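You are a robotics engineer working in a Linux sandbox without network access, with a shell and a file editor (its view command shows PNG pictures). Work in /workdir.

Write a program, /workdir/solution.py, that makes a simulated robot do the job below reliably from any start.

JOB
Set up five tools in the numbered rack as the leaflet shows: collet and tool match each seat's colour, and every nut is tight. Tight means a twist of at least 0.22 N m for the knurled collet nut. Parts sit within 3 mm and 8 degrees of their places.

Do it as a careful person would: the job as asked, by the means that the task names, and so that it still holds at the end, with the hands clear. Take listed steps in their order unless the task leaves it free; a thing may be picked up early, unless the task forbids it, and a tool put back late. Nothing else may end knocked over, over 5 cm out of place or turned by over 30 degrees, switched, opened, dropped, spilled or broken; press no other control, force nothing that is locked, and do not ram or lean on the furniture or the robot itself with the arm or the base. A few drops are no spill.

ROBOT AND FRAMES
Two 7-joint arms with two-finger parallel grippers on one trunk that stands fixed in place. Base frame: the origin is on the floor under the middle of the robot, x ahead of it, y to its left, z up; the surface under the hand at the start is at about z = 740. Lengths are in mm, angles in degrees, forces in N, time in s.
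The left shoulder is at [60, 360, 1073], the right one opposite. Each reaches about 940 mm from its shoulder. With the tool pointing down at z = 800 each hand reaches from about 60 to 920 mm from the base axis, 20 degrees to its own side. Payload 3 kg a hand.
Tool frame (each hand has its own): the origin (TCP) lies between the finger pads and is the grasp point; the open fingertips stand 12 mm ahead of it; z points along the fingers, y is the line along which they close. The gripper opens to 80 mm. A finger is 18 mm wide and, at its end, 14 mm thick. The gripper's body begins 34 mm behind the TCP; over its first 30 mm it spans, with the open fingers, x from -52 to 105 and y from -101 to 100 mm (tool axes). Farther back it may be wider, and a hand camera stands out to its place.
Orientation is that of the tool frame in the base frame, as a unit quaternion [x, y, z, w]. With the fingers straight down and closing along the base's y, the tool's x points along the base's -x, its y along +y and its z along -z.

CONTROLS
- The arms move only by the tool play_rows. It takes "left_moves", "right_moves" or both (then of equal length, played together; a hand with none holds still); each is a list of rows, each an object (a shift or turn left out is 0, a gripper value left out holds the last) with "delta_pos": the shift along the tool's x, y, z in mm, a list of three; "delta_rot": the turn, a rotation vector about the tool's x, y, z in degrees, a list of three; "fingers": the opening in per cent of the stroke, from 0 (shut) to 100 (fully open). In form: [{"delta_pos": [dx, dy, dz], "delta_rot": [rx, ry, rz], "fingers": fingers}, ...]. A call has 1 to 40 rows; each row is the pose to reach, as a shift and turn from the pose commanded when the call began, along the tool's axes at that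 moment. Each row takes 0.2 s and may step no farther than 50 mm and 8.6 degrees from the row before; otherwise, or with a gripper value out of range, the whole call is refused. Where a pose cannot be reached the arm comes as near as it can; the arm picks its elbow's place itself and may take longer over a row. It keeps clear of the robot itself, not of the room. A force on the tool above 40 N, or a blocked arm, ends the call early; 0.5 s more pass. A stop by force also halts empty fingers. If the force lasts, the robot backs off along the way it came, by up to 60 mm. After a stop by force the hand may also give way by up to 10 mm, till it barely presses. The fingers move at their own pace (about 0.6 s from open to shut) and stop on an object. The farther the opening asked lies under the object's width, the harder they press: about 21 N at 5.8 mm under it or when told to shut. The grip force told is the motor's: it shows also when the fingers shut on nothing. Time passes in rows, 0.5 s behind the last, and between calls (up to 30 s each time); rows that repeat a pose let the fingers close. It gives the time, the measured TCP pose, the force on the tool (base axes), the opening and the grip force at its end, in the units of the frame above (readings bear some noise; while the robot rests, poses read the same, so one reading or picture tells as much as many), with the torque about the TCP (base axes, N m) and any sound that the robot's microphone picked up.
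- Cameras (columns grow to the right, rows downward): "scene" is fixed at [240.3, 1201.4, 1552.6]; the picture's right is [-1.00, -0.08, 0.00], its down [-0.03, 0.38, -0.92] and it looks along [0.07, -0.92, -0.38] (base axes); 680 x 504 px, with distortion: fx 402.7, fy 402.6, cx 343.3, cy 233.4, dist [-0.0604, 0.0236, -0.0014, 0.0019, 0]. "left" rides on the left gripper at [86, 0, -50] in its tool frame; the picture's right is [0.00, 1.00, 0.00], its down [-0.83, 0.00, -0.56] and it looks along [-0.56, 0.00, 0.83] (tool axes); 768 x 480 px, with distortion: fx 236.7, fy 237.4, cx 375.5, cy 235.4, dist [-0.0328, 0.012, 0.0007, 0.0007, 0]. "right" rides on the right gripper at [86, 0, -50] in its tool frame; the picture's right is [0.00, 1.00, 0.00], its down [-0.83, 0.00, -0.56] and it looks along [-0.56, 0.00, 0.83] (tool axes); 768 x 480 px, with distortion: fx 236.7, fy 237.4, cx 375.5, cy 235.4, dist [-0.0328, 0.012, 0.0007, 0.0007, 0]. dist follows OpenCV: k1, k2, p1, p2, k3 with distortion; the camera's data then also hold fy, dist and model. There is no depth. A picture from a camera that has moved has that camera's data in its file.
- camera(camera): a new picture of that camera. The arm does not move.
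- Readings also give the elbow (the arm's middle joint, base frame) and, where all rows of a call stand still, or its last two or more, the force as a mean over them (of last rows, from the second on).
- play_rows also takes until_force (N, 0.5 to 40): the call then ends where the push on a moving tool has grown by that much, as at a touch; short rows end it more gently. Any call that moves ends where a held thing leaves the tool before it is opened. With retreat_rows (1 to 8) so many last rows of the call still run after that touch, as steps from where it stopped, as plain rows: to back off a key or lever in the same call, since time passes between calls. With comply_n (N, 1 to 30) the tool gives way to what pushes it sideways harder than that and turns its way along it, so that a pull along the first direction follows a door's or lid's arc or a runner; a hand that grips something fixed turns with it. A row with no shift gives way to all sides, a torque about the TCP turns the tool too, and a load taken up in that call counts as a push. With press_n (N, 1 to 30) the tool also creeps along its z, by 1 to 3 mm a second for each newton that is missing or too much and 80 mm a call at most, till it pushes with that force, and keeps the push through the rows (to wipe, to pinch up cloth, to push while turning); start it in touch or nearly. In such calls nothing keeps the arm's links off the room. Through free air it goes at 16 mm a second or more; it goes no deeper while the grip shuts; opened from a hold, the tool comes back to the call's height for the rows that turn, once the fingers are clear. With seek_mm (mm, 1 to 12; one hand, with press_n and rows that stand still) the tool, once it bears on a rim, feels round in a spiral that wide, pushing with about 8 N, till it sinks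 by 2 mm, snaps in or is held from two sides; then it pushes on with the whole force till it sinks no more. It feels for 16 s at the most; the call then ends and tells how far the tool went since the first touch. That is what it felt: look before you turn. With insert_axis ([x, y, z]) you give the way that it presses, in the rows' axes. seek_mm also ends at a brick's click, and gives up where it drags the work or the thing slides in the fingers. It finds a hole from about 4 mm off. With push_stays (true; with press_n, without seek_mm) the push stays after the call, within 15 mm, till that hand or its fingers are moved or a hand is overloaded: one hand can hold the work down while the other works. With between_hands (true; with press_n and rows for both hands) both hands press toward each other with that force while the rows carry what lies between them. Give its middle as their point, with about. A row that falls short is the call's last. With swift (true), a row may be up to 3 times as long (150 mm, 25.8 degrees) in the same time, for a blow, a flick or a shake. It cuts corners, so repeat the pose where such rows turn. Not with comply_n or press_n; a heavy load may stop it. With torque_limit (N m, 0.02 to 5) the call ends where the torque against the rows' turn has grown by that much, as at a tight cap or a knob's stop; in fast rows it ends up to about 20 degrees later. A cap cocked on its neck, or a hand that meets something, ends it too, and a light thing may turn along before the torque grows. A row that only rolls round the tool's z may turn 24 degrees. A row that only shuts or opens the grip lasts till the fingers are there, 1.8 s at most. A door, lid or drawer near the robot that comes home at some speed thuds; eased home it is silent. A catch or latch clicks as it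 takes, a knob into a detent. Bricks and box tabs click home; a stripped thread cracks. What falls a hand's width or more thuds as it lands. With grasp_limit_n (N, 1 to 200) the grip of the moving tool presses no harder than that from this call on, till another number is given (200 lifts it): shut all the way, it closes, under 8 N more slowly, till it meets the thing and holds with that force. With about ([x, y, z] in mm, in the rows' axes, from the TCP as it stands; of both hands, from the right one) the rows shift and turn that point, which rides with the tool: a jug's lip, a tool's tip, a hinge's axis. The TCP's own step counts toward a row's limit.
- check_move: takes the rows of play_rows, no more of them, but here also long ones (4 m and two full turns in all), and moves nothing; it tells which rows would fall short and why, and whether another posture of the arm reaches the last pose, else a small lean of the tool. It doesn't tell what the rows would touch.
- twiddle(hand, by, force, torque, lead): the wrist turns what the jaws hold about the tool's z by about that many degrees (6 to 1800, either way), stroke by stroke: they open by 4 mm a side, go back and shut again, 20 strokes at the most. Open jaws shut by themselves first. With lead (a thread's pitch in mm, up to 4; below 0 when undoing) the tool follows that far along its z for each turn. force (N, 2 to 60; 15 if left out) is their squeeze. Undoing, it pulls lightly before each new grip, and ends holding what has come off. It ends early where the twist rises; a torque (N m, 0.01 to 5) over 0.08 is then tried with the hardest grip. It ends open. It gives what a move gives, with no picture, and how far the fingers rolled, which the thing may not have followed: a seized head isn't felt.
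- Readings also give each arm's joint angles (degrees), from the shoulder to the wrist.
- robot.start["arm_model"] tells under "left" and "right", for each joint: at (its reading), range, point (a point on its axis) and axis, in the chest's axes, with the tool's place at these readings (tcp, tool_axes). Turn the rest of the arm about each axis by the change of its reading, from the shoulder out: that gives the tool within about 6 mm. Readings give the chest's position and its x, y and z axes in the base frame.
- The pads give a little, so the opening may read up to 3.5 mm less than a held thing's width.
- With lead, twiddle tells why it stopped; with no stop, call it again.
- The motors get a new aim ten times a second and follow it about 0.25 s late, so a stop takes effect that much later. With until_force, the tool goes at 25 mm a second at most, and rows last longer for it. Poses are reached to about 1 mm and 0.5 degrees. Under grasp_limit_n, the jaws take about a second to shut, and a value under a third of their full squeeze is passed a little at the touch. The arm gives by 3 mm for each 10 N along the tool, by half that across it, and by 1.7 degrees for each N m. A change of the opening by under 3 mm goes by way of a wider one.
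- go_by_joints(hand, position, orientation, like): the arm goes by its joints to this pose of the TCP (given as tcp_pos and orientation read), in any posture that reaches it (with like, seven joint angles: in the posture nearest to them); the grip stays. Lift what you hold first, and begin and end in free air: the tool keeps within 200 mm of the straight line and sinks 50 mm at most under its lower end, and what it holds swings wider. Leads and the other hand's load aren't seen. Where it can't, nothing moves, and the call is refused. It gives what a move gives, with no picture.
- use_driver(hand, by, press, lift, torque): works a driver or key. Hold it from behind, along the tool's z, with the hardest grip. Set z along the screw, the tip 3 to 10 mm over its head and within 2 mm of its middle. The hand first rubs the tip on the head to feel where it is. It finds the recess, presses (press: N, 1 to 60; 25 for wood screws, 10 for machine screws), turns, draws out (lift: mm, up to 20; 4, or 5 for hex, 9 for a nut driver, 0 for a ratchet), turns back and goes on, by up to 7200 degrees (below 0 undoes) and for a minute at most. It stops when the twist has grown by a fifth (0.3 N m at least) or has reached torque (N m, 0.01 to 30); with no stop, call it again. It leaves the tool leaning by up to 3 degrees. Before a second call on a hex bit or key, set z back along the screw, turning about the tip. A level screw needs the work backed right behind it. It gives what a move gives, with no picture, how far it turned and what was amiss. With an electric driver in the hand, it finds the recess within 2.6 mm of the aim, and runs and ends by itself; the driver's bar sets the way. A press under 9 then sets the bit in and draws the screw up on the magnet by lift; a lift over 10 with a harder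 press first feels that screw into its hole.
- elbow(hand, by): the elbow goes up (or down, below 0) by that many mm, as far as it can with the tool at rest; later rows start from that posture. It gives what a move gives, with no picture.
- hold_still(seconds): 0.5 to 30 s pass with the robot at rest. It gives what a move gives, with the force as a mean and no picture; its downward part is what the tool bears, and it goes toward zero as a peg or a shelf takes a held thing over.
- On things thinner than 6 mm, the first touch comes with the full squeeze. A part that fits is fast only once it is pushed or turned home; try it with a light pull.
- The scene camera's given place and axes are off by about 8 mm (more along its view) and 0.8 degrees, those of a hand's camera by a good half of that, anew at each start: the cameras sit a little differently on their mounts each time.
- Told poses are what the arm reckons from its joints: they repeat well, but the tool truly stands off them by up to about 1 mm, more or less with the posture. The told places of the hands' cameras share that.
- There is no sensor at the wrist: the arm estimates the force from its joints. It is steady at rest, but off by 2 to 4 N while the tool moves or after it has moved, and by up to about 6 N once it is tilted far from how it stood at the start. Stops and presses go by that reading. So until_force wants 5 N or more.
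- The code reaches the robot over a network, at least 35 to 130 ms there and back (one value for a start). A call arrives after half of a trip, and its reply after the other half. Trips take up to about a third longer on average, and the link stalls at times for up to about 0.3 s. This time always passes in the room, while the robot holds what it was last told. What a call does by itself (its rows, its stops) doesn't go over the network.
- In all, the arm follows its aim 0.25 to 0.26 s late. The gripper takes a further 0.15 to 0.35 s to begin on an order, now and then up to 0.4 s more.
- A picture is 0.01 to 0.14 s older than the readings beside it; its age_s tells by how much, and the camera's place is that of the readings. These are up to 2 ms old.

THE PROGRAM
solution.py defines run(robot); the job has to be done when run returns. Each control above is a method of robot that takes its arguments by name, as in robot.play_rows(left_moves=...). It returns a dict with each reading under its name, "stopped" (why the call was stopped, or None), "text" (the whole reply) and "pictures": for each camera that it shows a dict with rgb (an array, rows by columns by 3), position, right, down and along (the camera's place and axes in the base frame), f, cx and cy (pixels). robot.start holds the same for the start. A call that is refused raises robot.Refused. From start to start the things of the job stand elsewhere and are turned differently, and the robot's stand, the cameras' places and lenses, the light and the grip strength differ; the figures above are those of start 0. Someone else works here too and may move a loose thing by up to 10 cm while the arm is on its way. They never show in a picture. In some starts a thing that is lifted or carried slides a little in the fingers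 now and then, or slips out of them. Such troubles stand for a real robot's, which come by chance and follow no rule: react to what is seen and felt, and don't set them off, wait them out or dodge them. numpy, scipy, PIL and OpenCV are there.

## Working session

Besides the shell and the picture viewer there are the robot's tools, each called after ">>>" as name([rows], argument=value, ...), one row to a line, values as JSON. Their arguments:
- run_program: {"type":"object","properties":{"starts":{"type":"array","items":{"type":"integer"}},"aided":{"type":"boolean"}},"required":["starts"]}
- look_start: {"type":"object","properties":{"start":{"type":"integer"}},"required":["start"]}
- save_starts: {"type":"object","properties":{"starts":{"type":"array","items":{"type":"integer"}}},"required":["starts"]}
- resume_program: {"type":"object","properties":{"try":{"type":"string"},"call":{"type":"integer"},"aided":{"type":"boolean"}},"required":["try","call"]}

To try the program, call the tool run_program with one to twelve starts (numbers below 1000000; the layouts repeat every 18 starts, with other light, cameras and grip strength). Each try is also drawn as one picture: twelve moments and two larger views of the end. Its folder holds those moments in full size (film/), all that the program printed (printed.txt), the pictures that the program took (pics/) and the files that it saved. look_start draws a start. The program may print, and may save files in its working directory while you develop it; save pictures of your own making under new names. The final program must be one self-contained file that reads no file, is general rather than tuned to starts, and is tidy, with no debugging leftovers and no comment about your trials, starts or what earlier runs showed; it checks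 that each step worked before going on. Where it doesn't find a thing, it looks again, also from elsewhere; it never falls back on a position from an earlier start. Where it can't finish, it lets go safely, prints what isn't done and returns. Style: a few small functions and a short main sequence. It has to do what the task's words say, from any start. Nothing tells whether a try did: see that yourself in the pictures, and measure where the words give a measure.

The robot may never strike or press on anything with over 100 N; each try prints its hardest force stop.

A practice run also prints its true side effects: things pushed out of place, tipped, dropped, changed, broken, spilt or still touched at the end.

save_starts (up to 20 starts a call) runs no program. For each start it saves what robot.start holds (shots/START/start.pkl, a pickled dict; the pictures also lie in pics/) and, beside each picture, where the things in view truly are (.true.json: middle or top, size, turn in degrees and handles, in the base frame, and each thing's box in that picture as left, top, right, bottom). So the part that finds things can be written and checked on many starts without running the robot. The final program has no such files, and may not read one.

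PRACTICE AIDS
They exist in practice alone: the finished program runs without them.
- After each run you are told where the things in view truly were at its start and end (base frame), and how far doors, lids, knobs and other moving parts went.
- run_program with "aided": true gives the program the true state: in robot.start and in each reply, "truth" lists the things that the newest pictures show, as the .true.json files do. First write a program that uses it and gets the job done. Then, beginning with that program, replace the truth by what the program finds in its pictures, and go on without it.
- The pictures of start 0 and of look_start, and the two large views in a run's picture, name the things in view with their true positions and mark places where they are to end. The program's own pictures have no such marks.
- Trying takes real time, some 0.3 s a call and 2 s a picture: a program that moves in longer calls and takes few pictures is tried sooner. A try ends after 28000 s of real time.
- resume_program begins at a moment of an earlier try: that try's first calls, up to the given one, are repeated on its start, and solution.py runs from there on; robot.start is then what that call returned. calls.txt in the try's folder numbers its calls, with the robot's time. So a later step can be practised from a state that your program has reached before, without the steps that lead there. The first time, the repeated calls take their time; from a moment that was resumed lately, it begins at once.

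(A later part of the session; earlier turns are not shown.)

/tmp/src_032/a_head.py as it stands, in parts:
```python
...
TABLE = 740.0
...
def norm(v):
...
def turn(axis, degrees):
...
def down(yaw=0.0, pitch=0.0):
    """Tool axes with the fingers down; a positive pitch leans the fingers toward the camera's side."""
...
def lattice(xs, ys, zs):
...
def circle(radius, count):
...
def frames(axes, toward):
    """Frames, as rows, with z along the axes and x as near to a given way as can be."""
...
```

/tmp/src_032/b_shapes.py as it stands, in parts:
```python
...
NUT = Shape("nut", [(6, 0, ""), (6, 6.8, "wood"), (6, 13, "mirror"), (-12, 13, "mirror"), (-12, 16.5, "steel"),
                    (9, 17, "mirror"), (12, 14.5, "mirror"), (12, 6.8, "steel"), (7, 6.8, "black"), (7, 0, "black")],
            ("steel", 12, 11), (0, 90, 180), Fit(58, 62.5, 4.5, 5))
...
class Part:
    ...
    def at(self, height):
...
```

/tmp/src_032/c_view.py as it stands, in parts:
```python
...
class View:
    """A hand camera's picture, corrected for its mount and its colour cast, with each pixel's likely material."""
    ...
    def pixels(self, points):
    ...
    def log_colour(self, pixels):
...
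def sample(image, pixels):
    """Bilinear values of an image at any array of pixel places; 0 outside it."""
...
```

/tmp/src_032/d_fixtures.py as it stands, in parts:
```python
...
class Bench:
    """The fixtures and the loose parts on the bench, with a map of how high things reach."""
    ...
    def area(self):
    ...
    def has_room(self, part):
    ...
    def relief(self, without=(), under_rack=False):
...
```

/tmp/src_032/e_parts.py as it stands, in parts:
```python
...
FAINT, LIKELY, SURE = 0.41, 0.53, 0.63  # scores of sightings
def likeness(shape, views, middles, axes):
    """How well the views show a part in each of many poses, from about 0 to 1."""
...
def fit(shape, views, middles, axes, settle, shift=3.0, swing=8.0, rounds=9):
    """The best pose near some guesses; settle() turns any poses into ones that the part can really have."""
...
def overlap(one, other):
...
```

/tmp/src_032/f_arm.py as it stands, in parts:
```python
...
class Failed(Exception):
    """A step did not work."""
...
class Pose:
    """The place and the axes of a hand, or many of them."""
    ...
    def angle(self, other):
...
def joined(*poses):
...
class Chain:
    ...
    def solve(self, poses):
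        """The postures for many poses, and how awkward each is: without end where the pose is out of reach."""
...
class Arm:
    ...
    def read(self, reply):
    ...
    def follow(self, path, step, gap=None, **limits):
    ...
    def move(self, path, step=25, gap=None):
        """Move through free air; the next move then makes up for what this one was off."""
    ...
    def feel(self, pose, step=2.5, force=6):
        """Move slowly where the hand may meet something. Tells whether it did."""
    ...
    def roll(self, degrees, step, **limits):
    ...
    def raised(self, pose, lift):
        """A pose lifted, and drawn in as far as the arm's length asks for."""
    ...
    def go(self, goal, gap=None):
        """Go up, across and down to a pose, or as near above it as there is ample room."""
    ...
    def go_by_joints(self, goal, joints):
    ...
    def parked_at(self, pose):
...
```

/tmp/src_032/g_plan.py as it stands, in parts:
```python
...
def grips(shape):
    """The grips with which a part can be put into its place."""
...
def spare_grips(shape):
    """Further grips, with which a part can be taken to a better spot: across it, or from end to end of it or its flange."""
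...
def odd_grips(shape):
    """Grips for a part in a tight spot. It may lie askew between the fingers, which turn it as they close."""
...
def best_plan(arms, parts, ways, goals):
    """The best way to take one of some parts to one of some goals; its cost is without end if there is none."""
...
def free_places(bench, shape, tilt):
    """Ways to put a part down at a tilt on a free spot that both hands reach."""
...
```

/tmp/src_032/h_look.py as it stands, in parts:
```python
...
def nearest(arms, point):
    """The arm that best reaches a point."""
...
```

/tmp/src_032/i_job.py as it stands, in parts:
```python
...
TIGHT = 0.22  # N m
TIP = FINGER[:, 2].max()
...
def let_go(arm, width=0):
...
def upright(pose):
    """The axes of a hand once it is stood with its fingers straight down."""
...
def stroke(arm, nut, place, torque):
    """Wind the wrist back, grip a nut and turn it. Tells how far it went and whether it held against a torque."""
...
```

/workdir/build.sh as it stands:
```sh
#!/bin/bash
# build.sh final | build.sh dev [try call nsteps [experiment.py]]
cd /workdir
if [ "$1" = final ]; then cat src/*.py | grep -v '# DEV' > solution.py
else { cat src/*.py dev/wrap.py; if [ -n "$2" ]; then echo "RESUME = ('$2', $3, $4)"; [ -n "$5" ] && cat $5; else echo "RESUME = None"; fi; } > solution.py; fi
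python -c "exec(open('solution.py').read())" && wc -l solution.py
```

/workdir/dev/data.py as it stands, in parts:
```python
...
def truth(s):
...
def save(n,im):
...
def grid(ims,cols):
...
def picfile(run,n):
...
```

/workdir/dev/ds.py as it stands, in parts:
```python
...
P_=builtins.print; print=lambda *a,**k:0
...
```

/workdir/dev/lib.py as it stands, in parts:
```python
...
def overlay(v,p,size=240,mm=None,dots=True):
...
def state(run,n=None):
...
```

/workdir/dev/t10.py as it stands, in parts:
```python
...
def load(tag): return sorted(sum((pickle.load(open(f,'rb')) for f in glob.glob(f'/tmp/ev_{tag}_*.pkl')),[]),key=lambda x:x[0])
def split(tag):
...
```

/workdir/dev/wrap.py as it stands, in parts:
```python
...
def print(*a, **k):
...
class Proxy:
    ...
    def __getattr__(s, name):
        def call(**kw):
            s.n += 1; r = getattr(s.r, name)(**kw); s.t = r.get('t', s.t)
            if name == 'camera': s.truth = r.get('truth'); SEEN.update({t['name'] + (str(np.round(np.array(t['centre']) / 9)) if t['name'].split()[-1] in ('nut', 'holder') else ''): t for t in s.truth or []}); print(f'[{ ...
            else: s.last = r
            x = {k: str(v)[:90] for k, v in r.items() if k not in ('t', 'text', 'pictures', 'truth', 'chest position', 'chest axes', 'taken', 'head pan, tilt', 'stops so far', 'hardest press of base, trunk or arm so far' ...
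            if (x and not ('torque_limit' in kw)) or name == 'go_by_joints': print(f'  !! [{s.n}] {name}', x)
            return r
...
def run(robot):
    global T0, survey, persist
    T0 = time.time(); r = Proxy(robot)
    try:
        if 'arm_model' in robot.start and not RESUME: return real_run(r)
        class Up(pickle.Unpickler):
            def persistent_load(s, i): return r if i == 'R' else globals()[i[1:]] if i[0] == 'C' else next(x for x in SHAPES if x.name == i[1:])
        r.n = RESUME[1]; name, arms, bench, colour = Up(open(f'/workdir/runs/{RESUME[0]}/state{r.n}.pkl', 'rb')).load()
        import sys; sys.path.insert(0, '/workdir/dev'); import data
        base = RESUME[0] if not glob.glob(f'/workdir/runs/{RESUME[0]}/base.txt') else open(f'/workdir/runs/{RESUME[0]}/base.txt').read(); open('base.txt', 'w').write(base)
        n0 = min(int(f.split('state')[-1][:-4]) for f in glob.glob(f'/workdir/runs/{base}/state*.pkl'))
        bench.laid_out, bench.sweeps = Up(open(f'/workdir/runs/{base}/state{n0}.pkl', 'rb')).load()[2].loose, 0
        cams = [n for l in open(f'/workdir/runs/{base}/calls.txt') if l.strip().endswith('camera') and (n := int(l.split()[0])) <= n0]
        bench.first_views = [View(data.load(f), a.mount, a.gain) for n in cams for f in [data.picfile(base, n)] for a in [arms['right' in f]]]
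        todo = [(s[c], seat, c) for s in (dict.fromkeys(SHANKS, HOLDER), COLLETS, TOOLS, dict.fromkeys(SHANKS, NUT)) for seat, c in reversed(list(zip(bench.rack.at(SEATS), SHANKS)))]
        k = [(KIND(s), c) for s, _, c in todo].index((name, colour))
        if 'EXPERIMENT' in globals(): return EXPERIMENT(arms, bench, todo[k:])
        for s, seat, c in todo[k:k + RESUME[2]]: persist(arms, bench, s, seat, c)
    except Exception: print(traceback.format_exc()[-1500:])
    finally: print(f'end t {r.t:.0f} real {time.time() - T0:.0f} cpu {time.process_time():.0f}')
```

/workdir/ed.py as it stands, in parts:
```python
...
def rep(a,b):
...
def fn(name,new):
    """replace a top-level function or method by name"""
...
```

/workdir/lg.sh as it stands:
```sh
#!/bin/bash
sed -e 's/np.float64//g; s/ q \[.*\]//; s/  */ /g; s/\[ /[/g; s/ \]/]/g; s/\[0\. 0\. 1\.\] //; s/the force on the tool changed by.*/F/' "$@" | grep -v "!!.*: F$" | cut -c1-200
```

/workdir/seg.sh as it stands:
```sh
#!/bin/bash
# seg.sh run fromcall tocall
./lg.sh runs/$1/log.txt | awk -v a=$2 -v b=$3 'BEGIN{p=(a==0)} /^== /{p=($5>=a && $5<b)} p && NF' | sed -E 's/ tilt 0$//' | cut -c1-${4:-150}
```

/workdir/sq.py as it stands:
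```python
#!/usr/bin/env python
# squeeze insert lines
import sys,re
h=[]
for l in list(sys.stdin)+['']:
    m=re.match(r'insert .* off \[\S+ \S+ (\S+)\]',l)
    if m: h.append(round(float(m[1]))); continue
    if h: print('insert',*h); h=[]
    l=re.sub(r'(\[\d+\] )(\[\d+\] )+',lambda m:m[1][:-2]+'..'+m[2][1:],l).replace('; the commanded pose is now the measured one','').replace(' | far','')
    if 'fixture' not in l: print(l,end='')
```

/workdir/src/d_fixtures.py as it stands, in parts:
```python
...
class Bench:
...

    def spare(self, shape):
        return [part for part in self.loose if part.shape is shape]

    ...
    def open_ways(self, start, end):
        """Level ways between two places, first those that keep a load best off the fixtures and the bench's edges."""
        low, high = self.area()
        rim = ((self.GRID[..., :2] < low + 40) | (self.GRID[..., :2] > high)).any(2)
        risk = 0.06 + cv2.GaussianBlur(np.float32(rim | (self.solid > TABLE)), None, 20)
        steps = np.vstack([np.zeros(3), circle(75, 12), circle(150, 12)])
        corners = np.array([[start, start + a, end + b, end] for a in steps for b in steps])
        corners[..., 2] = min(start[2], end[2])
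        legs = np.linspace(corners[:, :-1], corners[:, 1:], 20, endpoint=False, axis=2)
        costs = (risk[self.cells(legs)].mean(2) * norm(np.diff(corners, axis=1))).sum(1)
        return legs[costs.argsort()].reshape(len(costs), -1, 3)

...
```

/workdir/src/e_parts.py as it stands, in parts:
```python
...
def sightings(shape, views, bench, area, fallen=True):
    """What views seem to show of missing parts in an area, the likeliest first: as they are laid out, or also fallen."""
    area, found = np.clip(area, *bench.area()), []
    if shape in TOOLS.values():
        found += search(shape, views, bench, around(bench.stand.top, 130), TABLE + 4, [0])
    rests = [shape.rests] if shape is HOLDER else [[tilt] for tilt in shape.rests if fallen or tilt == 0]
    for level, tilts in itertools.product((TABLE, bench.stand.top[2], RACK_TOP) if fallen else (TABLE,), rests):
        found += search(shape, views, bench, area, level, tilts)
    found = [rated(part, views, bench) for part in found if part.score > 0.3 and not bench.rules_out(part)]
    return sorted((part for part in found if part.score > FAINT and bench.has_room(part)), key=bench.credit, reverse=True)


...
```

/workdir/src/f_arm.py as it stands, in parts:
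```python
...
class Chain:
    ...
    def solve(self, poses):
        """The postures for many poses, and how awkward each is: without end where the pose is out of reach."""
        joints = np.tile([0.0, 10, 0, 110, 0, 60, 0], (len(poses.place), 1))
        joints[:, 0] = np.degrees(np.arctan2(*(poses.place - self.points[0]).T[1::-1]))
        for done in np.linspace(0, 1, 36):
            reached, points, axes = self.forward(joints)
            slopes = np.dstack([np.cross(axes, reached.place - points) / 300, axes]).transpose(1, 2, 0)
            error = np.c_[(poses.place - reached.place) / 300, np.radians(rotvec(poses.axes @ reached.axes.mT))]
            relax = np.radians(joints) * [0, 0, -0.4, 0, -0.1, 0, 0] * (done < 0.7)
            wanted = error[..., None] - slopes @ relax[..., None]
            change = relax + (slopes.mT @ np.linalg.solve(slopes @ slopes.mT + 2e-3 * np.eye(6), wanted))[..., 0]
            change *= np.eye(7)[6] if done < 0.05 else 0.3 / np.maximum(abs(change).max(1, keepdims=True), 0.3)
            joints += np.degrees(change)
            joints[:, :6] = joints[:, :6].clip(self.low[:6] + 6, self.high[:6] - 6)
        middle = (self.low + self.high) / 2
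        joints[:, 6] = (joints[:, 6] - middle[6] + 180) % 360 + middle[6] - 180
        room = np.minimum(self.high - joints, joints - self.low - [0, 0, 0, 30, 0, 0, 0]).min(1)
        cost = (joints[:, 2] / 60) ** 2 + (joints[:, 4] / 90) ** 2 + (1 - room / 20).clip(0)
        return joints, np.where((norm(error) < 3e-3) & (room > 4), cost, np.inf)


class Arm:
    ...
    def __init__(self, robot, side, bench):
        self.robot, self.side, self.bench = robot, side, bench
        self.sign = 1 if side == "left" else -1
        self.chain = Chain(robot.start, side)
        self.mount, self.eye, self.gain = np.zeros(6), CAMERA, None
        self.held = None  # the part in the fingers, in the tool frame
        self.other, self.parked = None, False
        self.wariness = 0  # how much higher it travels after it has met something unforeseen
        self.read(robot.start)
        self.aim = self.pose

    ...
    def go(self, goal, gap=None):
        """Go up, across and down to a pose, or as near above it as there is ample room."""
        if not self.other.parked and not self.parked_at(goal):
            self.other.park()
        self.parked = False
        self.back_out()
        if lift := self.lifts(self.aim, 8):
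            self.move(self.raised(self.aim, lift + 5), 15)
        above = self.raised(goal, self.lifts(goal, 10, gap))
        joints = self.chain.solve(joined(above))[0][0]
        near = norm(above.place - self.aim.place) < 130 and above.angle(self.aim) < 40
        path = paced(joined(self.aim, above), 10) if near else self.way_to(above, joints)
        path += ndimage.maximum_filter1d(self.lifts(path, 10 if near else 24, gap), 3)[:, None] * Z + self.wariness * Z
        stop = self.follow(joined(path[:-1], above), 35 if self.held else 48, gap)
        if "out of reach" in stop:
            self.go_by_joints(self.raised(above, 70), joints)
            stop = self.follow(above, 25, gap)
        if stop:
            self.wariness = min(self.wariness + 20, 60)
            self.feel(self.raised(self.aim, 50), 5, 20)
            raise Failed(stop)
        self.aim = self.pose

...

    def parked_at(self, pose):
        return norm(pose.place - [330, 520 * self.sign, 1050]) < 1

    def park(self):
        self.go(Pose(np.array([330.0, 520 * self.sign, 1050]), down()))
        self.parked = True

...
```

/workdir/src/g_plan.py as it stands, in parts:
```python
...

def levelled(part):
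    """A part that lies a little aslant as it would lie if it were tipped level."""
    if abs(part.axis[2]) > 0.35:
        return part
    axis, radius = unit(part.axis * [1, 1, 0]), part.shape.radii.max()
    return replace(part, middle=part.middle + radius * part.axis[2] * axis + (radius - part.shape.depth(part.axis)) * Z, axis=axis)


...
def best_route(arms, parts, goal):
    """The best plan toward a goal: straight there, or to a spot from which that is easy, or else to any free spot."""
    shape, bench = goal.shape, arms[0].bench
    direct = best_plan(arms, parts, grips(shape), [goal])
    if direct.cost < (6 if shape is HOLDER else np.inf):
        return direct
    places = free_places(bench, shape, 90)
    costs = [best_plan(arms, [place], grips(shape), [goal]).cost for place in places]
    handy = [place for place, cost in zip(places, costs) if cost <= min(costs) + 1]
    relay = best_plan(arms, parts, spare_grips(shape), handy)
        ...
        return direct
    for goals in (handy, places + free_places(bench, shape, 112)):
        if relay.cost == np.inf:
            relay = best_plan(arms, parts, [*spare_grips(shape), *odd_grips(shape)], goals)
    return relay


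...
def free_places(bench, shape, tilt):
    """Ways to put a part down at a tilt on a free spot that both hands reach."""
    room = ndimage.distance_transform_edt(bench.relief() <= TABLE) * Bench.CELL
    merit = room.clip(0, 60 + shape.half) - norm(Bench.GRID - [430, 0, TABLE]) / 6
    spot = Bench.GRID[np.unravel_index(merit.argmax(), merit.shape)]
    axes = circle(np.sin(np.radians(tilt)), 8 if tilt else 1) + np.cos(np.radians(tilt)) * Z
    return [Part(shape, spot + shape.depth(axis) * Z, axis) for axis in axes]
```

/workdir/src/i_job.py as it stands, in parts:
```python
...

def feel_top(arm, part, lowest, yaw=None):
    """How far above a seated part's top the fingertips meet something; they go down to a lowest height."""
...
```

```bash
cd /workdir && cat > /tmp/e1.py <<'E'
from ed import *
# 1 inverted parts
rep('''    for goals in (handy, places + free_places(bench, shape, 112)):
        if relay.cost == np.inf:
            relay = best_plan(arms, parts, [*spare_grips(shape), *odd_grips(shape)], goals)
    return relay''','''    any_grips = [*spare_grips(shape), *odd_grips(shape)]
    for ways, goals in ((any_grips, handy), (any_grips, places + free_places(bench, shape, 112)),
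                        (list(map(upended, grips(shape))), free_places(bench, shape, 180))):
        if relay.cost == np.inf:
            relay = best_plan(arms, parts, ways, goals)
    return relay''')
rep('''def levelled(part):''','''def upended(grip):
    """The same grip on a part that is the other way up."""
    return replace(grip, held=replace(grip.held, axis=-grip.held.axis), width=grip.width - 2.5, play=grip.play + 2.5)


def levelled(part):''')
rep('''axes = circle(np.sin(np.radians(tilt)), 8 if tilt else 1)''','''axes = circle(np.sin(np.radians(tilt)), 8 if tilt % 180 else 1)''')
# 6 free spot
rep('''    room = ndimage.distance_transform_edt(bench.relief() <= TABLE) * Bench.CELL''',
'''    room = ndimage.distance_transform_edt((bench.relief() <= TABLE) & ~bench.rim()) * Bench.CELL''')
rep('''        low, high = self.area()
        rim = ((self.GRID[..., :2] < low + 40) | (self.GRID[..., :2] > high)).any(2)
        risk = 0.06 + cv2.GaussianBlur(np.float32(rim | (self.solid > TABLE)), None, 20)''',
'''        risk = 0.06 + cv2.GaussianBlur(np.float32(self.rim() | (self.solid > TABLE)), None, 20)''')
rep('''    def spare(self, shape):''','''    def rim(self):
        low, high = self.area()
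        return ((self.GRID[..., :2] < low + 40) | (self.GRID[..., :2] > high)).any(2)

    def spare(self, shape):''')
# 7 nms
rep('''    return sorted((part for part in found if part.score > FAINT and bench.has_room(part)), key=bench.credit, reverse=True)''',
'''    found = [part for part in found if part.score > FAINT and bench.has_room(part)]
    found = [part for part in found if not any(other.score > part.score and overlap(part, other) for other in found)]
    return sorted(found, key=bench.credit, reverse=True)''')
# 3, 4
fn('feel_top','''
def feel_top(arm, part, yaw=None):
    """How far above a seated part's top the fingertips come to rest when they feel for it."""
    pose = Pose(part.at(part.shape.half + TIP), upright(arm.aim) if yaw is None else down(yaw))
    arm.go(pose + (22 if yaw is None else 50) * Z, gap=20 if part.shape is NUT else 1)
    met = arm.feel(pose + -5 * Z, 2, 7)  # DEV
    if 0:  # DEV
        arm.feel(pose + -5 * Z, 2, 7)
''')
E
python - <<'E'
s=open('/tmp/e1.py').read()
s=s[:s.index("# 3, 4")]+'''# 3, 4
fn('feel_top',\'\'\'
def feel_top(arm, part, yaw=None):
    """How far above a seated part's top the fingertips come to rest when they feel for it."""
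    pose = Pose(part.at(part.shape.half + TIP), upright(arm.aim) if yaw is None else down(yaw))
    arm.go(pose + (22 if yaw is None else 50) * Z, gap=20 if part.shape is NUT else 1)
    arm.feel(pose + -5 * Z, 2, 7)
    height = arm.pose.place[2] - pose.place[2]
    print(f"top {arm.pose.place - pose.place}")  # DEV
    arm.move(pose + (height + 20) * Z, 12)
    return height
\'\'\')
fn('stands_proud',\'\'\'
def stands_proud(arm, part):
    return feel_top(arm, part) > part.shape.fit.rest / 2
\'\'\')
rep("feel_top(arm, part, -5, yaw * -arm.sign)","feel_top(arm, part, yaw * -arm.sign)")
fn('tighten',\'\'\'
def tighten(arms, nut):
    """Screw a nut down till it keeps holding against more than the twist asked for, then as hard as the fingers can."""
    arm, pose = nearest(arms, nut.middle), Pose(nut.at(NUT.half + 7.8), down(60))
    arm.go(pose + 50 * Z, gap=46)
    arm.move(pose + 22 * Z, 12)
    arm.feel(pose, 4)
    total = holds = 0
    try:
        for _ in range(24):
            turned, held = stroke(arm, nut, pose.place, TIGHT + 0.03)
            total, holds = total + turned, held * (1 + holds * (turned < 35))
            if tight := holds >= (3 if total > THREAD else 5):
                arm.roll(45, 4)
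                break
    finally:
        let_go(arm, 35)
    if not tight or stands_proud(arm, nut):
        raise Failed("the nut does not come home tight")
\'\'\')
rep("TIGHT = 0.22  # N m\\n","TIGHT = 0.22  # N m\\nTHREAD = 1000  # how far a nut turns at least before it is home\\n")
# 5
rep("        self.wariness = 0","        self.balks = []  # the poses that it did not get to\\n        self.wariness = 0")
rep(\'\'\'        if "out of reach" in stop:
            self.go_by_joints(self.raised(above, 70), joints)
            stop = self.follow(above, 25, gap)
        if stop:
\'\'\',\'\'\'        if "out of reach" in stop:
            stop = self.go_by_joints(self.raised(above, 70), joints) or self.follow(above, 25, gap)
        if stop:
            self.balks.append(above)
\'\'\')
rep(\'\'\'        except self.robot.Refused as refusal:
            raise Failed(f"the {self.side} arm finds no way") from refusal
        self.aim = self.pose
\'\'\',\'\'\'        except self.robot.Refused:
            return f"the {self.side} arm finds no way"
        self.aim = self.pose
        return ""

    def reluctance(self, poses):
        """The cost of how awkward poses are, and of how like they are to ones that the arm did not get to."""
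        return self.chain.solve(poses)[1] + sum((norm((poses.place - balk.place)[:, :2]) < 150) * (1 + 2 * (poses.angle(balk) < 40))
                                                for balk in self.balks)
\'\'\')
rep("np.max([self.chain.solve(poses)[1] for poses in stations], 0)","np.max([self.reluctance(poses) for poses in stations], 0)")
rep("np.maximum(costs, arm.chain.solve(poses + 60 * Z)[1]) + nearness","np.maximum(costs, arm.reluctance(poses + 60 * Z)) + nearness")
'''
open('/tmp/e1.py','w').write(s)
E
PYTHONPATH=. python /tmp/e1.py; python - <<'E'
__name__='x'; exec(open('/workdir/dev/ds.py').read())
_,arms,bench,_=state('032_start79',155)
for a in arms: P_(a.side,a.chain.low,a.chain.high,a.joints,a.pose.place,a.pose.axes[:,2], a.chain.solve(joined(a.pose)))
_,arms,bench,_=state('032_start79',200)
for a in arms: P_(a.side,a.joints,a.pose.place,a.pose.axes[:,2], a.chain.solve(joined(a.pose)))
E
sed -n '150,162p' runs/032_start79/calls.txt
```

```text
left [-164.  -99. -164.    6. -164.  -33. -209.] [164.  99. 164. 174. 164. 179. 119.] [ -90.5  -13.3   83.9  173.7  -24.9  -11.5 -129.6] [405.6 398.8 847.2] [ 0.29  0.17 -0.94] (array([[-18.86,  -0.13,   0.48, 161.31, -99.97,   3.99, -69.21]]), array([1.6]))
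right [-164.  -99. -164.    6. -164.  -33. -209.] [164.  99. 164. 174. 164. 179. 119.] [  0.6 -48.3 -29.7 159.4 -23.7  66.6 -10.4] [ 330.  -520.1 1048.1] [ 0. -0. -1.] (array([[-30.69, -42.56,  -0.  , 160.49,   0.02,  61.81, -30.79]]), array([0.32]))
left [-10.7 -44.7 -19.3 159.8 -14.8  64.1 -18. ] [ 329.1  520.1 1048.4] [-0. -0. -1.] (array([[-29.43, -42.35,  -1.33, 160.21,  -0.85,  62.35, -29.92]]), array([0.31]))
right [ 63.6  62.2  18.2  54.3 -26.1  66.3 -81.8] [307.9 387.5 858.3] [ 0.13 -0.03 -0.99] (array([[ 74.19,  60.62,  -1.7 ,  55.24,  -7.05,  63.75, -88.54]]), array([0.04]))
150 288.5 s play_rows
151 288.6 s camera
152 296.8 s play_rows
153 296.8 s camera
154 300.8 s play_rows
155 301.8 s play_rows
156 303.0 s play_rows
157 303.8 s play_rows
158 305.2 s play_rows
159 306.0 s play_rows
160 310.5 s go_by_joints
161 312.1 s play_rows
162 318.2 s play_rows
```

```bash
cd /workdir && cat > /tmp/e2.py <<'E'
from ed import *
rep("(joints[:, 4] / 90) ** 2 + (1 - room / 20).clip(0)","(joints[:, 4] / 90) ** 2 + (joints[:, 3] / 10 - 15).clip(0) ** 2 + (1 - room / 20).clip(0)")
fn('reluctance','''
    def reluctance(self, poses):
        """The cost of how awkward poses are, how near to the other arm, and how like to ones that this did not get to."""
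        costs = self.chain.solve(poses)[1] + (420 - norm((poses.place - self.other.chain.points[0])[:, :2])).clip(0) / 30
        for balk in self.balks:
            costs += (norm((poses.place - balk.place)[:, :2]) < 150) * (1 + 2 * (poses.angle(balk) < 40))
        return costs
''')
rep('''    def parked_at(self, pose):
        return norm(pose.place - [330, 520 * self.sign, 1050]) < 1

    def park(self):
        self.go(Pose(np.array([330.0, 520 * self.sign, 1050]), down()))
''','''    def park(self):
        self.go(self.berth)
''')
rep("if not self.other.parked and not self.parked_at(goal):","if not self.other.parked and goal is not self.berth:")
rep("        self.other, self.parked = None, False\n","        self.other, self.parked, self.berth = None, False, Pose(np.array([300.0, 620 * self.sign, 1050]), down())\n")
E
PYTHONPATH=. python /tmp/e2.py
python - <<'E'
s=open('/workdir/dev/wrap.py').read()
s=s.replace("        todo = [(s[c]","        for a in arms: a.balks = getattr(a, 'balks', []); a.berth = Pose(np.array([300.0, 620 * a.sign, 1050]), down())\n        todo = [(s[c]")
open('/workdir/dev/wrap.py','w').write(s)
E
./build.sh dev; ./seg.sh 032_start82 825 915 200 | ./sq.py | head -70
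```

```text
1742 solution.py
== fit_nut red call 853 t 1763 real 1735
[855..865] hint nut [670.09 -102.39 757.33] [0.21 0.98 -0.04] 0.64 0.54
[867..873] examined [673.62 -101.04 756.98] [0.7 0.72 0.04] 0.62 | err [2.6 -0. -0.] tilt 90
 TRUTH [([671, -101, 757], 90, 166.0)]
[875..877] inspect nut [671.77 -103.05 757.52] [0.57 0.82 0.09] 0.50 moved [-1.84 -2.01 0.54] | err [0.8 -2.1 0.5] tilt 90
take nut right width 24+11 gap 23.6 lean 180 skew 1.00 cost 9.0 off [-0.05 -0.14 -0.55] z [-0.41 0.28 -0.87]
[890..900] hint nut [410.94 -19.06 756.92] [0.67 -0.74 0.01] 0.63 0.63 | err [0.9 -1.1 -0.1] tilt 90
[902..908] examined [409.87 -19.29 757.55] [-0.73 0.68 -0.07] 0.61 | err [-0.1 -1.3 0.5] tilt 90
 TRUTH [([410, -18, 757], 90, -136.0)]
[910..912] inspect nut [410.28 -18.47 757.22] [-0.71 0.71 -0.02] 0.61 moved [0.41 0.82 -0.33] | err [0.3 -0.5 0.2] tilt 90
take nut right width 33+11 gap 32.6 lean -40 skew 0.00 cost 6.3 off [0.11 0.66 0.35] z [0.55 -0.55 -0.62]
insert 15 15 15 15 15 15 15 15 15 15 15 15 15 15 15 15 15 15 15 15 15 15 15 15 15 15 15 15 15 15 15 15 15 15 15 15 15 15 15 15 15 15 15 15 15
red seat: the nut does not go in
```

```bash
cd /workdir && cat > dev/nutset.py <<'E'
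__name__='x'; exec(open('/workdir/dev/ds.py').read())
def nutset():
    out=[]
    for d in sorted(glob.glob('/workdir/runs/0[23]*')):
        run=d.split('/')[-1]
        if not glob.glob(d+'/truth.txt') or not glob.glob(d+'/log.txt'): continue
        txt=open(d+'/log.txt').read(); T=dict(ast.literal_eval(l) for l in open(d+'/truth.txt'))
        for m in re.finditer(r'\[(\d+)\] \[(\d+)\] inspect nut \[(.*?)\] \[(.*?)\]',txt):
            mid,ax=(np.array(m[k].split(),float) for k in (3,4))
            if abs(ax[2])>.9: continue
            c=[t for n in (int(m[1]),int(m[2])) for t in T.get(n,[]) if 'nut' in t[0] and norm(np.array(t[1])-mid)<15]
            if c and len(c[0])>3: out.append((run,int(m[1]),int(m[2]),mid,ax,c[0]))
    return out
def nviews(run,ns):
    arms=state(run)[1]; return [View(load(f),a.mount,a.gain) for n in ns for f in [picfile(run,n)] for a in [arms['right' in f]]]
E
python - <<'E'
exec(open('/workdir/dev/nutset.py').read())
S=nutset(); pickle.dump(S,open('/workdir/dev/nutset.pkl','wb'))
ims=[]
for run,a,b,mid,ax,t in S:
    P_(run,a,b,mid-t[1],round(np.degrees(np.arctan2(ax[1],ax[0]))),t[2:], round((np.degrees(np.arctan2(ax[1],ax[0]))-t[3]-90+180)%360-180))
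E
```

```text
032_start80 861 863 [-1.54 -0.54  0.44] 133 (90, -137.0) -180
032_start80 1035 1037 [-0.91  1.27  0.46] -52 (90, -135.0) -7
032_start80 1070 1072 [0.04 0.36 0.25] -46 (90, -136.0) 0
032_start81 1753 1755 [-0.7  -1.74  0.2 ] 49 (90, 135.0) -176
032_start81 1789 1791 [ 5.17 -0.07  1.73] -92 (90, -180.0) -2
032_start81 1813 1815 [ 4.97 -0.4   1.55] -91 (90, -180.0) -1
032_start81 1987 1989 [-2.1   0.01 -0.2 ] 92 (90, -179.0) -179
032_start81 1992 1994 [ 0.22  0.41 -0.07] 90 (90, -179.0) 179
032_start82 845 847 [ 2.33 -1.17  0.57] 170 (90, 161.0) -81
032_start82 875 877 [ 0.77 -2.05  0.52] 55 (90, 166.0) 159
032_start82 910 912 [ 0.28 -0.47  0.22] 135 (90, -136.0) -179
032_start82 1076 1078 [ 0.02 -1.45  0.45] -45 (90, -135.0) 0
032_start82 1104 1106 [ 3.33 -0.72  0.39] -92 (90, 0.0) 178
032_start82 1283 1285 [-0.06  0.27  0.8 ] 94 (90, 1.0) 3
```

```bash
cd /workdir && python - <<'E'
exec(open('/workdir/dev/nutset.py').read())
S=pickle.load(open('/workdir/dev/nutset.pkl','rb'))
ims=[]
for run,a,b,mid,ax,t in S:
    p=Part(NUT,np.array(t[1],float),turn(Z,t[3]+90)@X)
    for v in nviews(run,(a,b)):
        im=overlay(v,p,230,dots=False); c=v.pixels(p.middle); r=np.abs(v.pixels(p.middle+norm(NUT.cloud).max()*1.6*v.axes.T[:2])-c).max(); k=115/r
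        u=(v.pixels(p.at(26))-c)*k+115; cv2.circle(im,(int(u[0]),int(u[1])),3,(0,255,0),-1); ims.append(im)
ims+=[ims[0]*0]*(-len(ims)%6)
from PIL import Image
Image.fromarray(np.vstack([np.hstack(ims[i:i+6]) for i in range(0,len(ims),6)])).save('/workdir/v/a.png')
E
```

```text
Traceback (most recent call last):
  File "<stdin>", line 6, in <module>
  File "<string>", line 15, in nviews
  File "/workdir/dev/data.py", line 21, in picfile
    return fs[cams.index(int(n))-len(cams)]
              ~~~~~~~~~~^^^^^^^^
ValueError: 1753 is not in list
```

View /workdir/v/a.png

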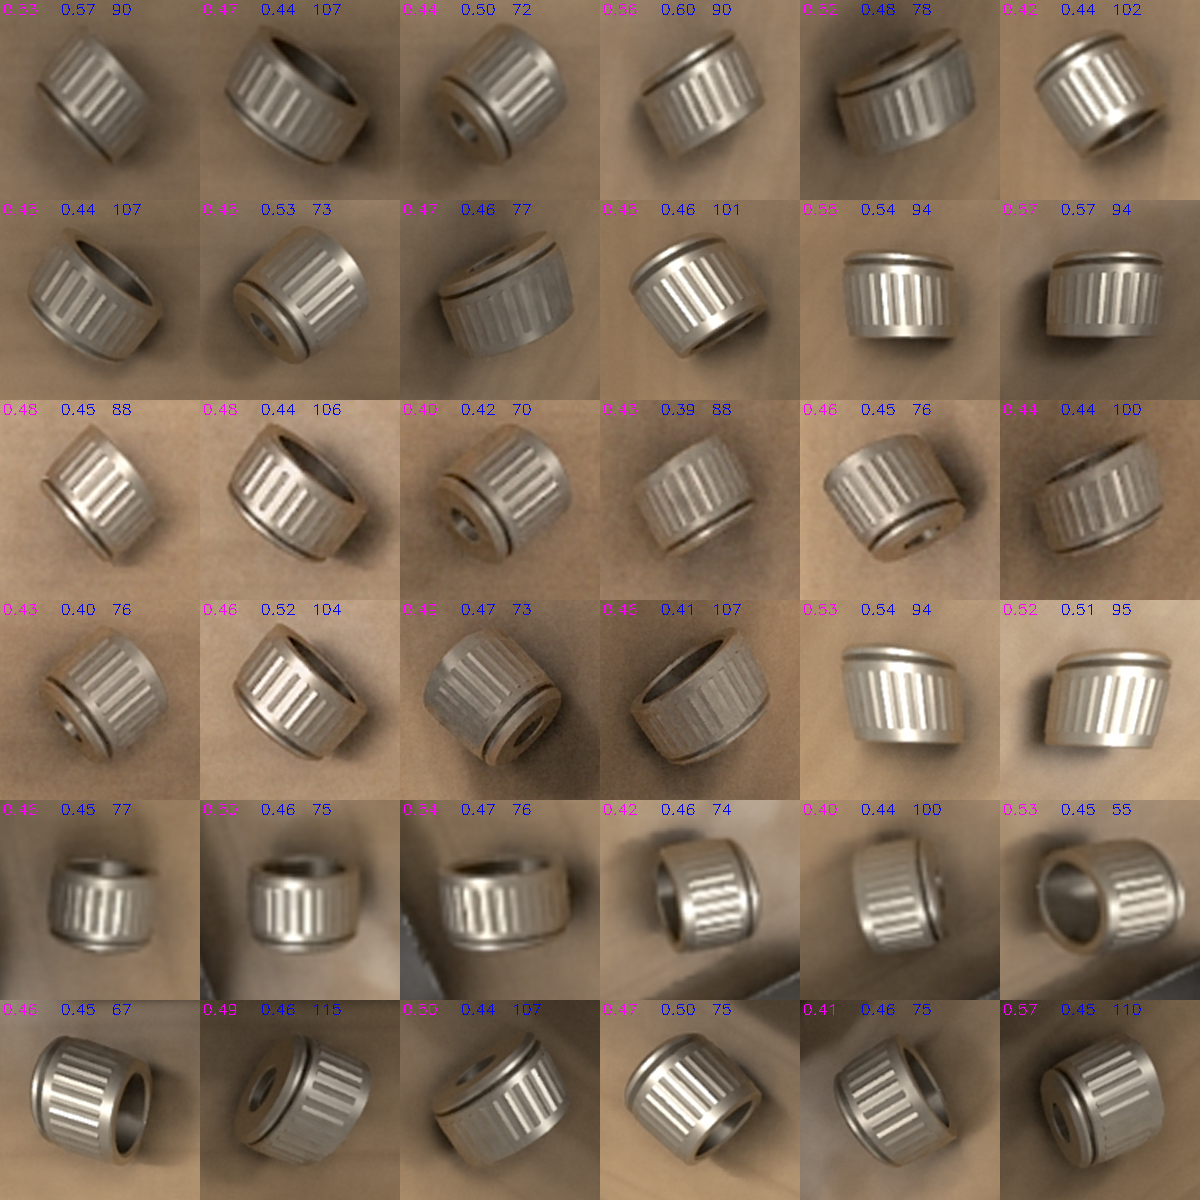

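```bash
cd /workdir && cat dev/data.py; wc -l runs/032_start81/calls.txt; ls runs/032_start81/pics | wc -l; grep -c camera runs/032_start81/calls.txt; grep -n camera runs/032_start81/calls.txt | sed -n '300,340p' | tr '\n' ' '; ls runs/032_start81/pics | tail -3; grep -n -i refus runs/032_start81/calls.txt | head
```

```text
import glob,json,cv2,pickle,numpy as np
def load(png):
    j=json.load(open(png[:-4]+'.json')); j['rgb']=cv2.imread(png)[...,::-1].copy(); return j
def old_survey(s):
    d=glob.glob(f'/workdir/runs/01[67]_start{s}')[0]
    return {side:[load(p) for p in sorted(glob.glob(f'{d}/pics/*_{side}.png'))] for side in('left','right')}
def truth(s):
    th={}
    for c in ['scene','right','left']:
        for t in json.load(open(f'/workdir/shots/{s%18}/pics/000_{c}.true.json'))['things']: th[(t['name'],tuple(t['centre']))]=t
    return list(th.values())
def save(n,im):
    if im.dtype!=np.uint8: im=np.clip(im*255.,0,255).astype(np.uint8)
    cv2.imwrite('/workdir/v/'+n+'.png',im[...,::-1] if im.ndim==3 else im)
def grid(ims,cols):
    ims=list(ims)+[np.zeros_like(ims[0])]*(-len(ims)%cols)
    return np.vstack([np.hstack(ims[i:i+cols]) for i in range(0,len(ims),cols)])
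def picfile(run,n):
    cams=[int(l.split()[0]) for l in open(f'/workdir/runs/{run}/calls.txt') if l.strip().endswith('camera')]
    fs=sorted((f for f in glob.glob(f'/workdir/runs/{run}/pics/*.png') if '/000_' not in f),key=lambda f:int(f.split('/')[-1].split('_')[0]))
    return fs[cams.index(int(n))-len(cams)]
2043 runs/032_start81/calls.txt
1282
638
768:768 1319.6 s camera 770:770 1321.7 s camera 772:772 1323.9 s camera 774:774 1327.2 s camera 777:777 1334.0 s camera 779:779 1336.2 s camera 781:781 1338.4 s camera 783:783 1341.1 s camera 785:785 1343.2 s camera 787:787 1345.4 s camera 789:789 1348.7 s camera 792:792 1366.0 s camera 794:794 1367.8 s camera 796:796 1371.1 s camera 798:798 1372.9 s camera 800:800 1376.9 s camera 802:802 1378.7 s camera 804:804 1380.5 s camera 806:806 1382.3 s camera 808:808 1385.4 s camera 810:810 1387.2 s camera 812:812 1390.5 s camera 814:814 1392.3 s camera 816:816 1396.3 s camera 818:818 1398.1 s camera 820:820 1401.4 s camera 822:822 1403.2 s camera 824:824 1407.5 s camera 826:826 1409.2 s camera 828:828 1411.1 s camera 830:830 1412.9 s camera 833:833 1425.8 s camera 835:835 1427.4 s camera 837:837 1432.3 s camera 839:839 1434.1 s camera 841:841 1435.9 s camera 843:843 1437.6 s camera 845:845 1439.4 s camera 847:847 1441.2 s camera 850:850 1450.9 s camera 852:852 1453.1 s camera 996_right.png
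998_right.json
998_right.png
```

```bash
cd /workdir && python - <<'E'
s=open('dev/data.py').read()
s=s.replace("""def picfile(run,n):
    cams=[int(l.split()[0]) for l in open(f'/workdir/runs/{run}/calls.txt') if l.strip().endswith('camera')]
""","""def picfile(run,n):
    cams=[int(l.split()[0]) for l in open(f'/workdir/runs/{run}/calls.txt') if l.strip().endswith('camera')]
    if glob.glob(f'/workdir/runs/{run}/truth.txt'): cams=[int(l[1:l.index(',')]) for l in open(f'/workdir/runs/{run}/truth.txt')]
""")
open('dev/data.py','w').write(s)
s=open('dev/wrap.py').read()
s=s.replace("s.n += 1; r = getattr(s.r, name)(**kw);","r = getattr(s.r, name)(**kw); s.n += 1;")
open('dev/wrap.py','w').write(s)
E
python - <<'E'
exec(open('/workdir/dev/nutset.py').read())
out=[]
for d in sorted(glob.glob('/workdir/runs/03[12]*')):
    run=d.split('/')[-1]; T=[ast.literal_eval(l) for l in open(d+'/truth.txt')]
    fs=sorted((f for f in glob.glob(d+'/pics/*.png') if '/000_' not in f),key=lambda f:int(f.split('/')[-1].split('_')[0]))[-len(T):]
    prev=None
    for (n,ts),f in zip(T,fs):
        eye=np.array(json.load(open(f[:-4]+'.json'))['position'])
        c=[t for t in ts if 'nut' in t[0] and t[2] and 80<t[2]<100 and len(t)>3 and norm(eye-t[1])<200 and norm((eye-t[1])[:2])<85]
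        if c and prev and prev[0]>=n-3 and prev[1]==c[0] : out.append((run,prev[0],n,c[0])); prev=None
        else: prev=(n,c[0]) if c else None
P_(len(out)); pickle.dump(out,open('/workdir/dev/nutset.pkl','wb'))
ims=[]
for run,a,b,t in out:
    p=Part(NUT,np.array(t[1],float),turn(Z,t[3]+90)@X)
    for v in nviews(run,(a,b)):
        im=overlay(v,p,140,dots=False); c=v.pixels(p.middle); r=np.abs(v.pixels(p.middle+norm(NUT.cloud).max()*1.6*v.axes.T[:2])-c).max(); k=70/r
        u=(v.pixels(p.at(26))-c)*k+70; cv2.circle(im,(int(u[0]),int(u[1])),3,(0,255,0),-1); ims.append(im)
save('a',grid(ims[:100],10))
E
```

```text
32
```

View /workdir/v/a.png

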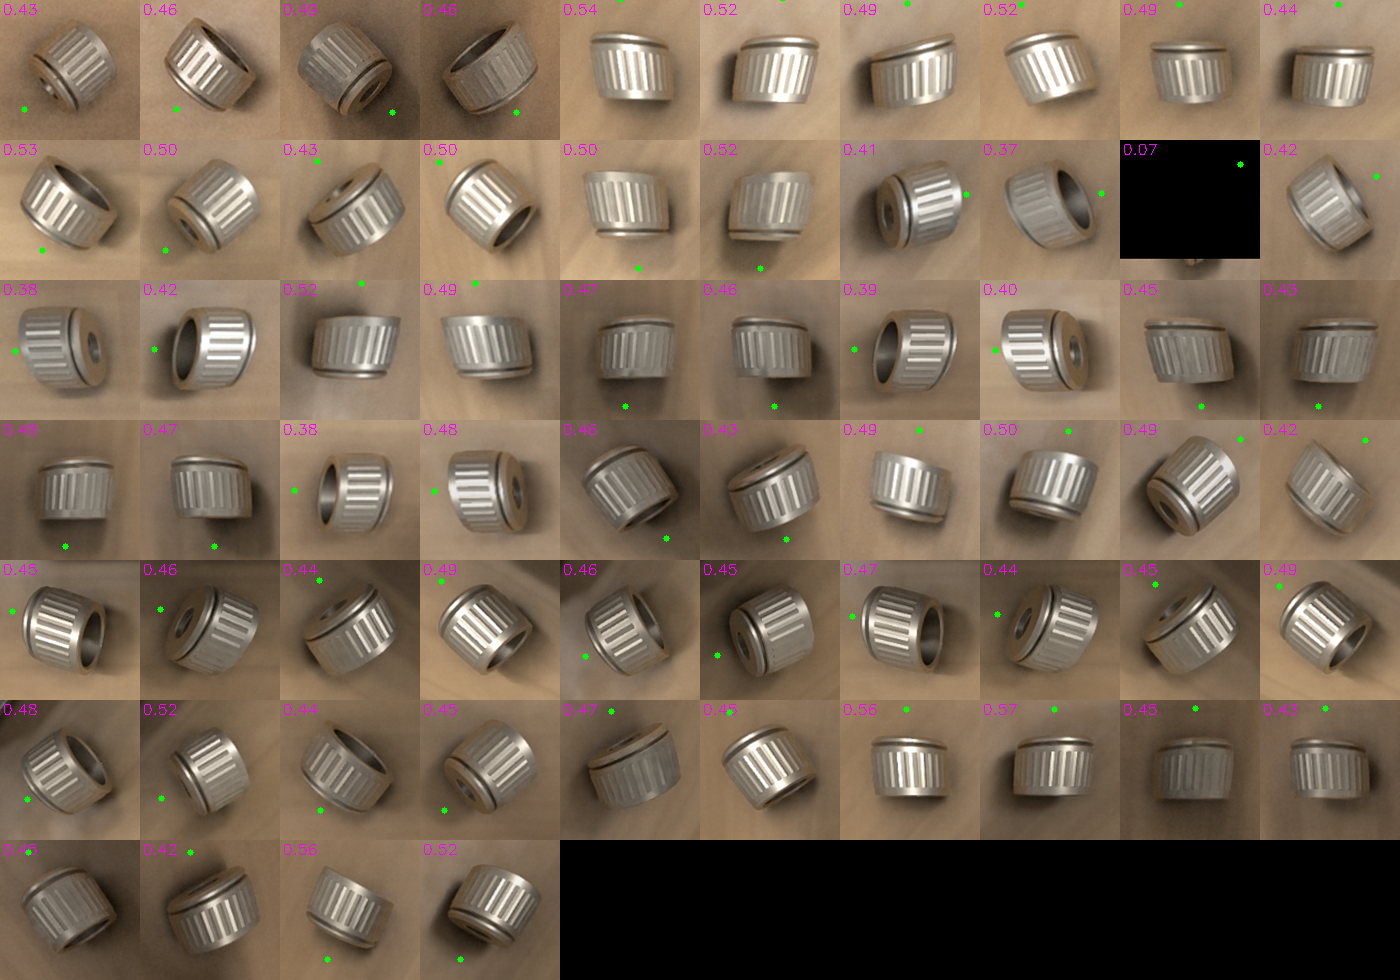

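```bash
cd /workdir && cat > dev/t20.py <<'E'
exec(open('/workdir/dev/nutset.py').read())
out=pickle.load(open('/workdir/dev/nutset.pkl','rb'))
W,ARC,CL,LK=[float(x) for x in sys.argv[1:5]]
def by_groove(nut, views):
    def groove(middles, axes):
        total = 0
        arcs = (circle(17, 36) @ turn(Z, 10*ARC))[:2*int(ARC)+1] + np.multiply.outer([8.3 - W, 8.3, 8.3 + W], Z)[:, None]
        for view in views:
            pixels = view.pixels(middles[:, None, None] + arcs @ frames(axes, view.eye - middles)[:, None])
            light = view.log_colour(pixels).mean(-1)
            total += (np.minimum(light[:, 0], light[:, 2]) - light[:, 1]).clip(-CL, CL).mean(1)
        return total/len(views)
    middles = nut.middle + lattice(*[np.arange(-7, 7.1, 0.8)] * 2, [0]).reshape(-1, 1, 3)
    middles, axes = (a.reshape(-1, 3) for a in np.broadcast_arrays(middles, circle(1, 90)))
    s = groove(middles, axes); k=np.argsort(-s)[:200]; middles,axes,s=middles[k],axes[k],s[k]
    s2=s+LK*likeness(NUT,views,middles,axes); i=s2.argmax(); other=s2[axes@axes[i]<.9]
    return Part(NUT, middles[i], axes[i], s[i]), s2[i]-(other.max() if len(other) else s2.min())
ims=[]; E=[]
rs=np.random.default_rng(1)
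for run,a,b,t in out:
    p=Part(NUT,np.array(t[1],float),turn(Z,t[3]+90)@X); vs=[v for v in nviews(run,(a,b)) if sample(v.clear,v.pixels(p.middle[None]))[0]]
    t0=time.time(); q,m=by_groove(replace(p,middle=p.middle+np.r_[rs.uniform(-3,3,2),0]),vs); e=q.middle-p.middle
    E.append([e@p.axis,e@np.cross(Z,p.axis),np.degrees(np.arcsin(np.cross(p.axis,q.axis)[2])),q.score,m,time.time()-t0])
    for v in vs:
        im=overlay(v,q,140,dots=False); c=v.pixels(q.middle); r=np.abs(v.pixels(q.middle+norm(NUT.cloud).max()*1.6*v.axes.T[:2])-c).max(); k=70/r
        u=(v.pixels(q.at(22))-c)*k+70; cv2.circle(im,(int(u[0]),int(u[1])),3,(0,255,0),-1); ims.append(im)
E=np.array(E); 
if len(sys.argv)>5: P_(E.T)
P_(sys.argv[1:],'rms',np.sqrt((E**2).mean(0)),'max',abs(E).max(0),'min',E.min(0)[3:5])
save('a',grid(ims[:100],10))
E
python dev/t20.py 1.4 7 0.3 0.3 v
```

```text
[[-0.18  0.54 -0.4  -0.49 -0.61  0.89 -0.79  0.51  1.68  1.42  0.32  0.92  0.05 -0.46  0.18  0.5  -1.03 -0.3   0.41 -0.79  1.75  0.93  1.82  1.96  1.71  2.28  1.97  1.03  1.15 -0.77 -0.37 -0.09]
 [ 0.54  0.13 -1.99 -0.97 -0.95  1.54 -1.49 -0.74 -0.01  0.32  0.9  -1.49  2.17  2.05  0.56  1.1   1.76  0.08 -0.97 -0.83  2.56  1.12  1.3   1.59  0.93 -0.57 -1.97  0.04 -2.31 -1.66 -0.44 -0.27]
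 [ 3.   -1.    3.    1.    1.   -2.    2.    2.   -3.   -3.   -2.   -2.    2.   -2.    2.   -2.   -1.    3.   -1.   -1.   -3.    1.    1.   -0.   -0.   -0.    2.   -2.   -2.   -2.    1.    1.  ]
 [ 0.15  0.17  0.1   0.23  0.07  0.09  0.21  0.24  0.11  0.21  0.16  0.19  0.25  0.17  0.24  0.23  0.23  0.17  0.2   0.17  0.11  0.16  0.17  0.12  0.19  0.16  0.17  0.21  0.25  0.23  0.25  0.26]
 [ 0.12  0.14  0.05  0.22  0.06  0.08  0.17  0.21  0.07  0.14  0.08  0.21  0.18  0.11  0.27  0.18  0.17  0.16  0.21  0.15  0.05  0.12  0.14  0.07  0.17  0.12  0.14  0.13  0.11  0.19  0.19  0.25]
 [ 1.03  0.18  0.19  0.14  0.2   0.15  0.16  0.17  0.16  0.08  0.16  0.18  0.16  0.15  0.17  0.18  0.18  0.19  0.16  0.16  0.17  0.16  0.16  0.16  0.16  0.16  0.17  0.17  0.18  0.17  0.16  0.16]]
['1.4', '7', '0.3', '0.3', 'v'] rms [1.08 1.31 1.9  0.19 0.16 0.24] max [2.28 2.56 3.   0.26 0.27 1.03] min [0.07 0.05]
```

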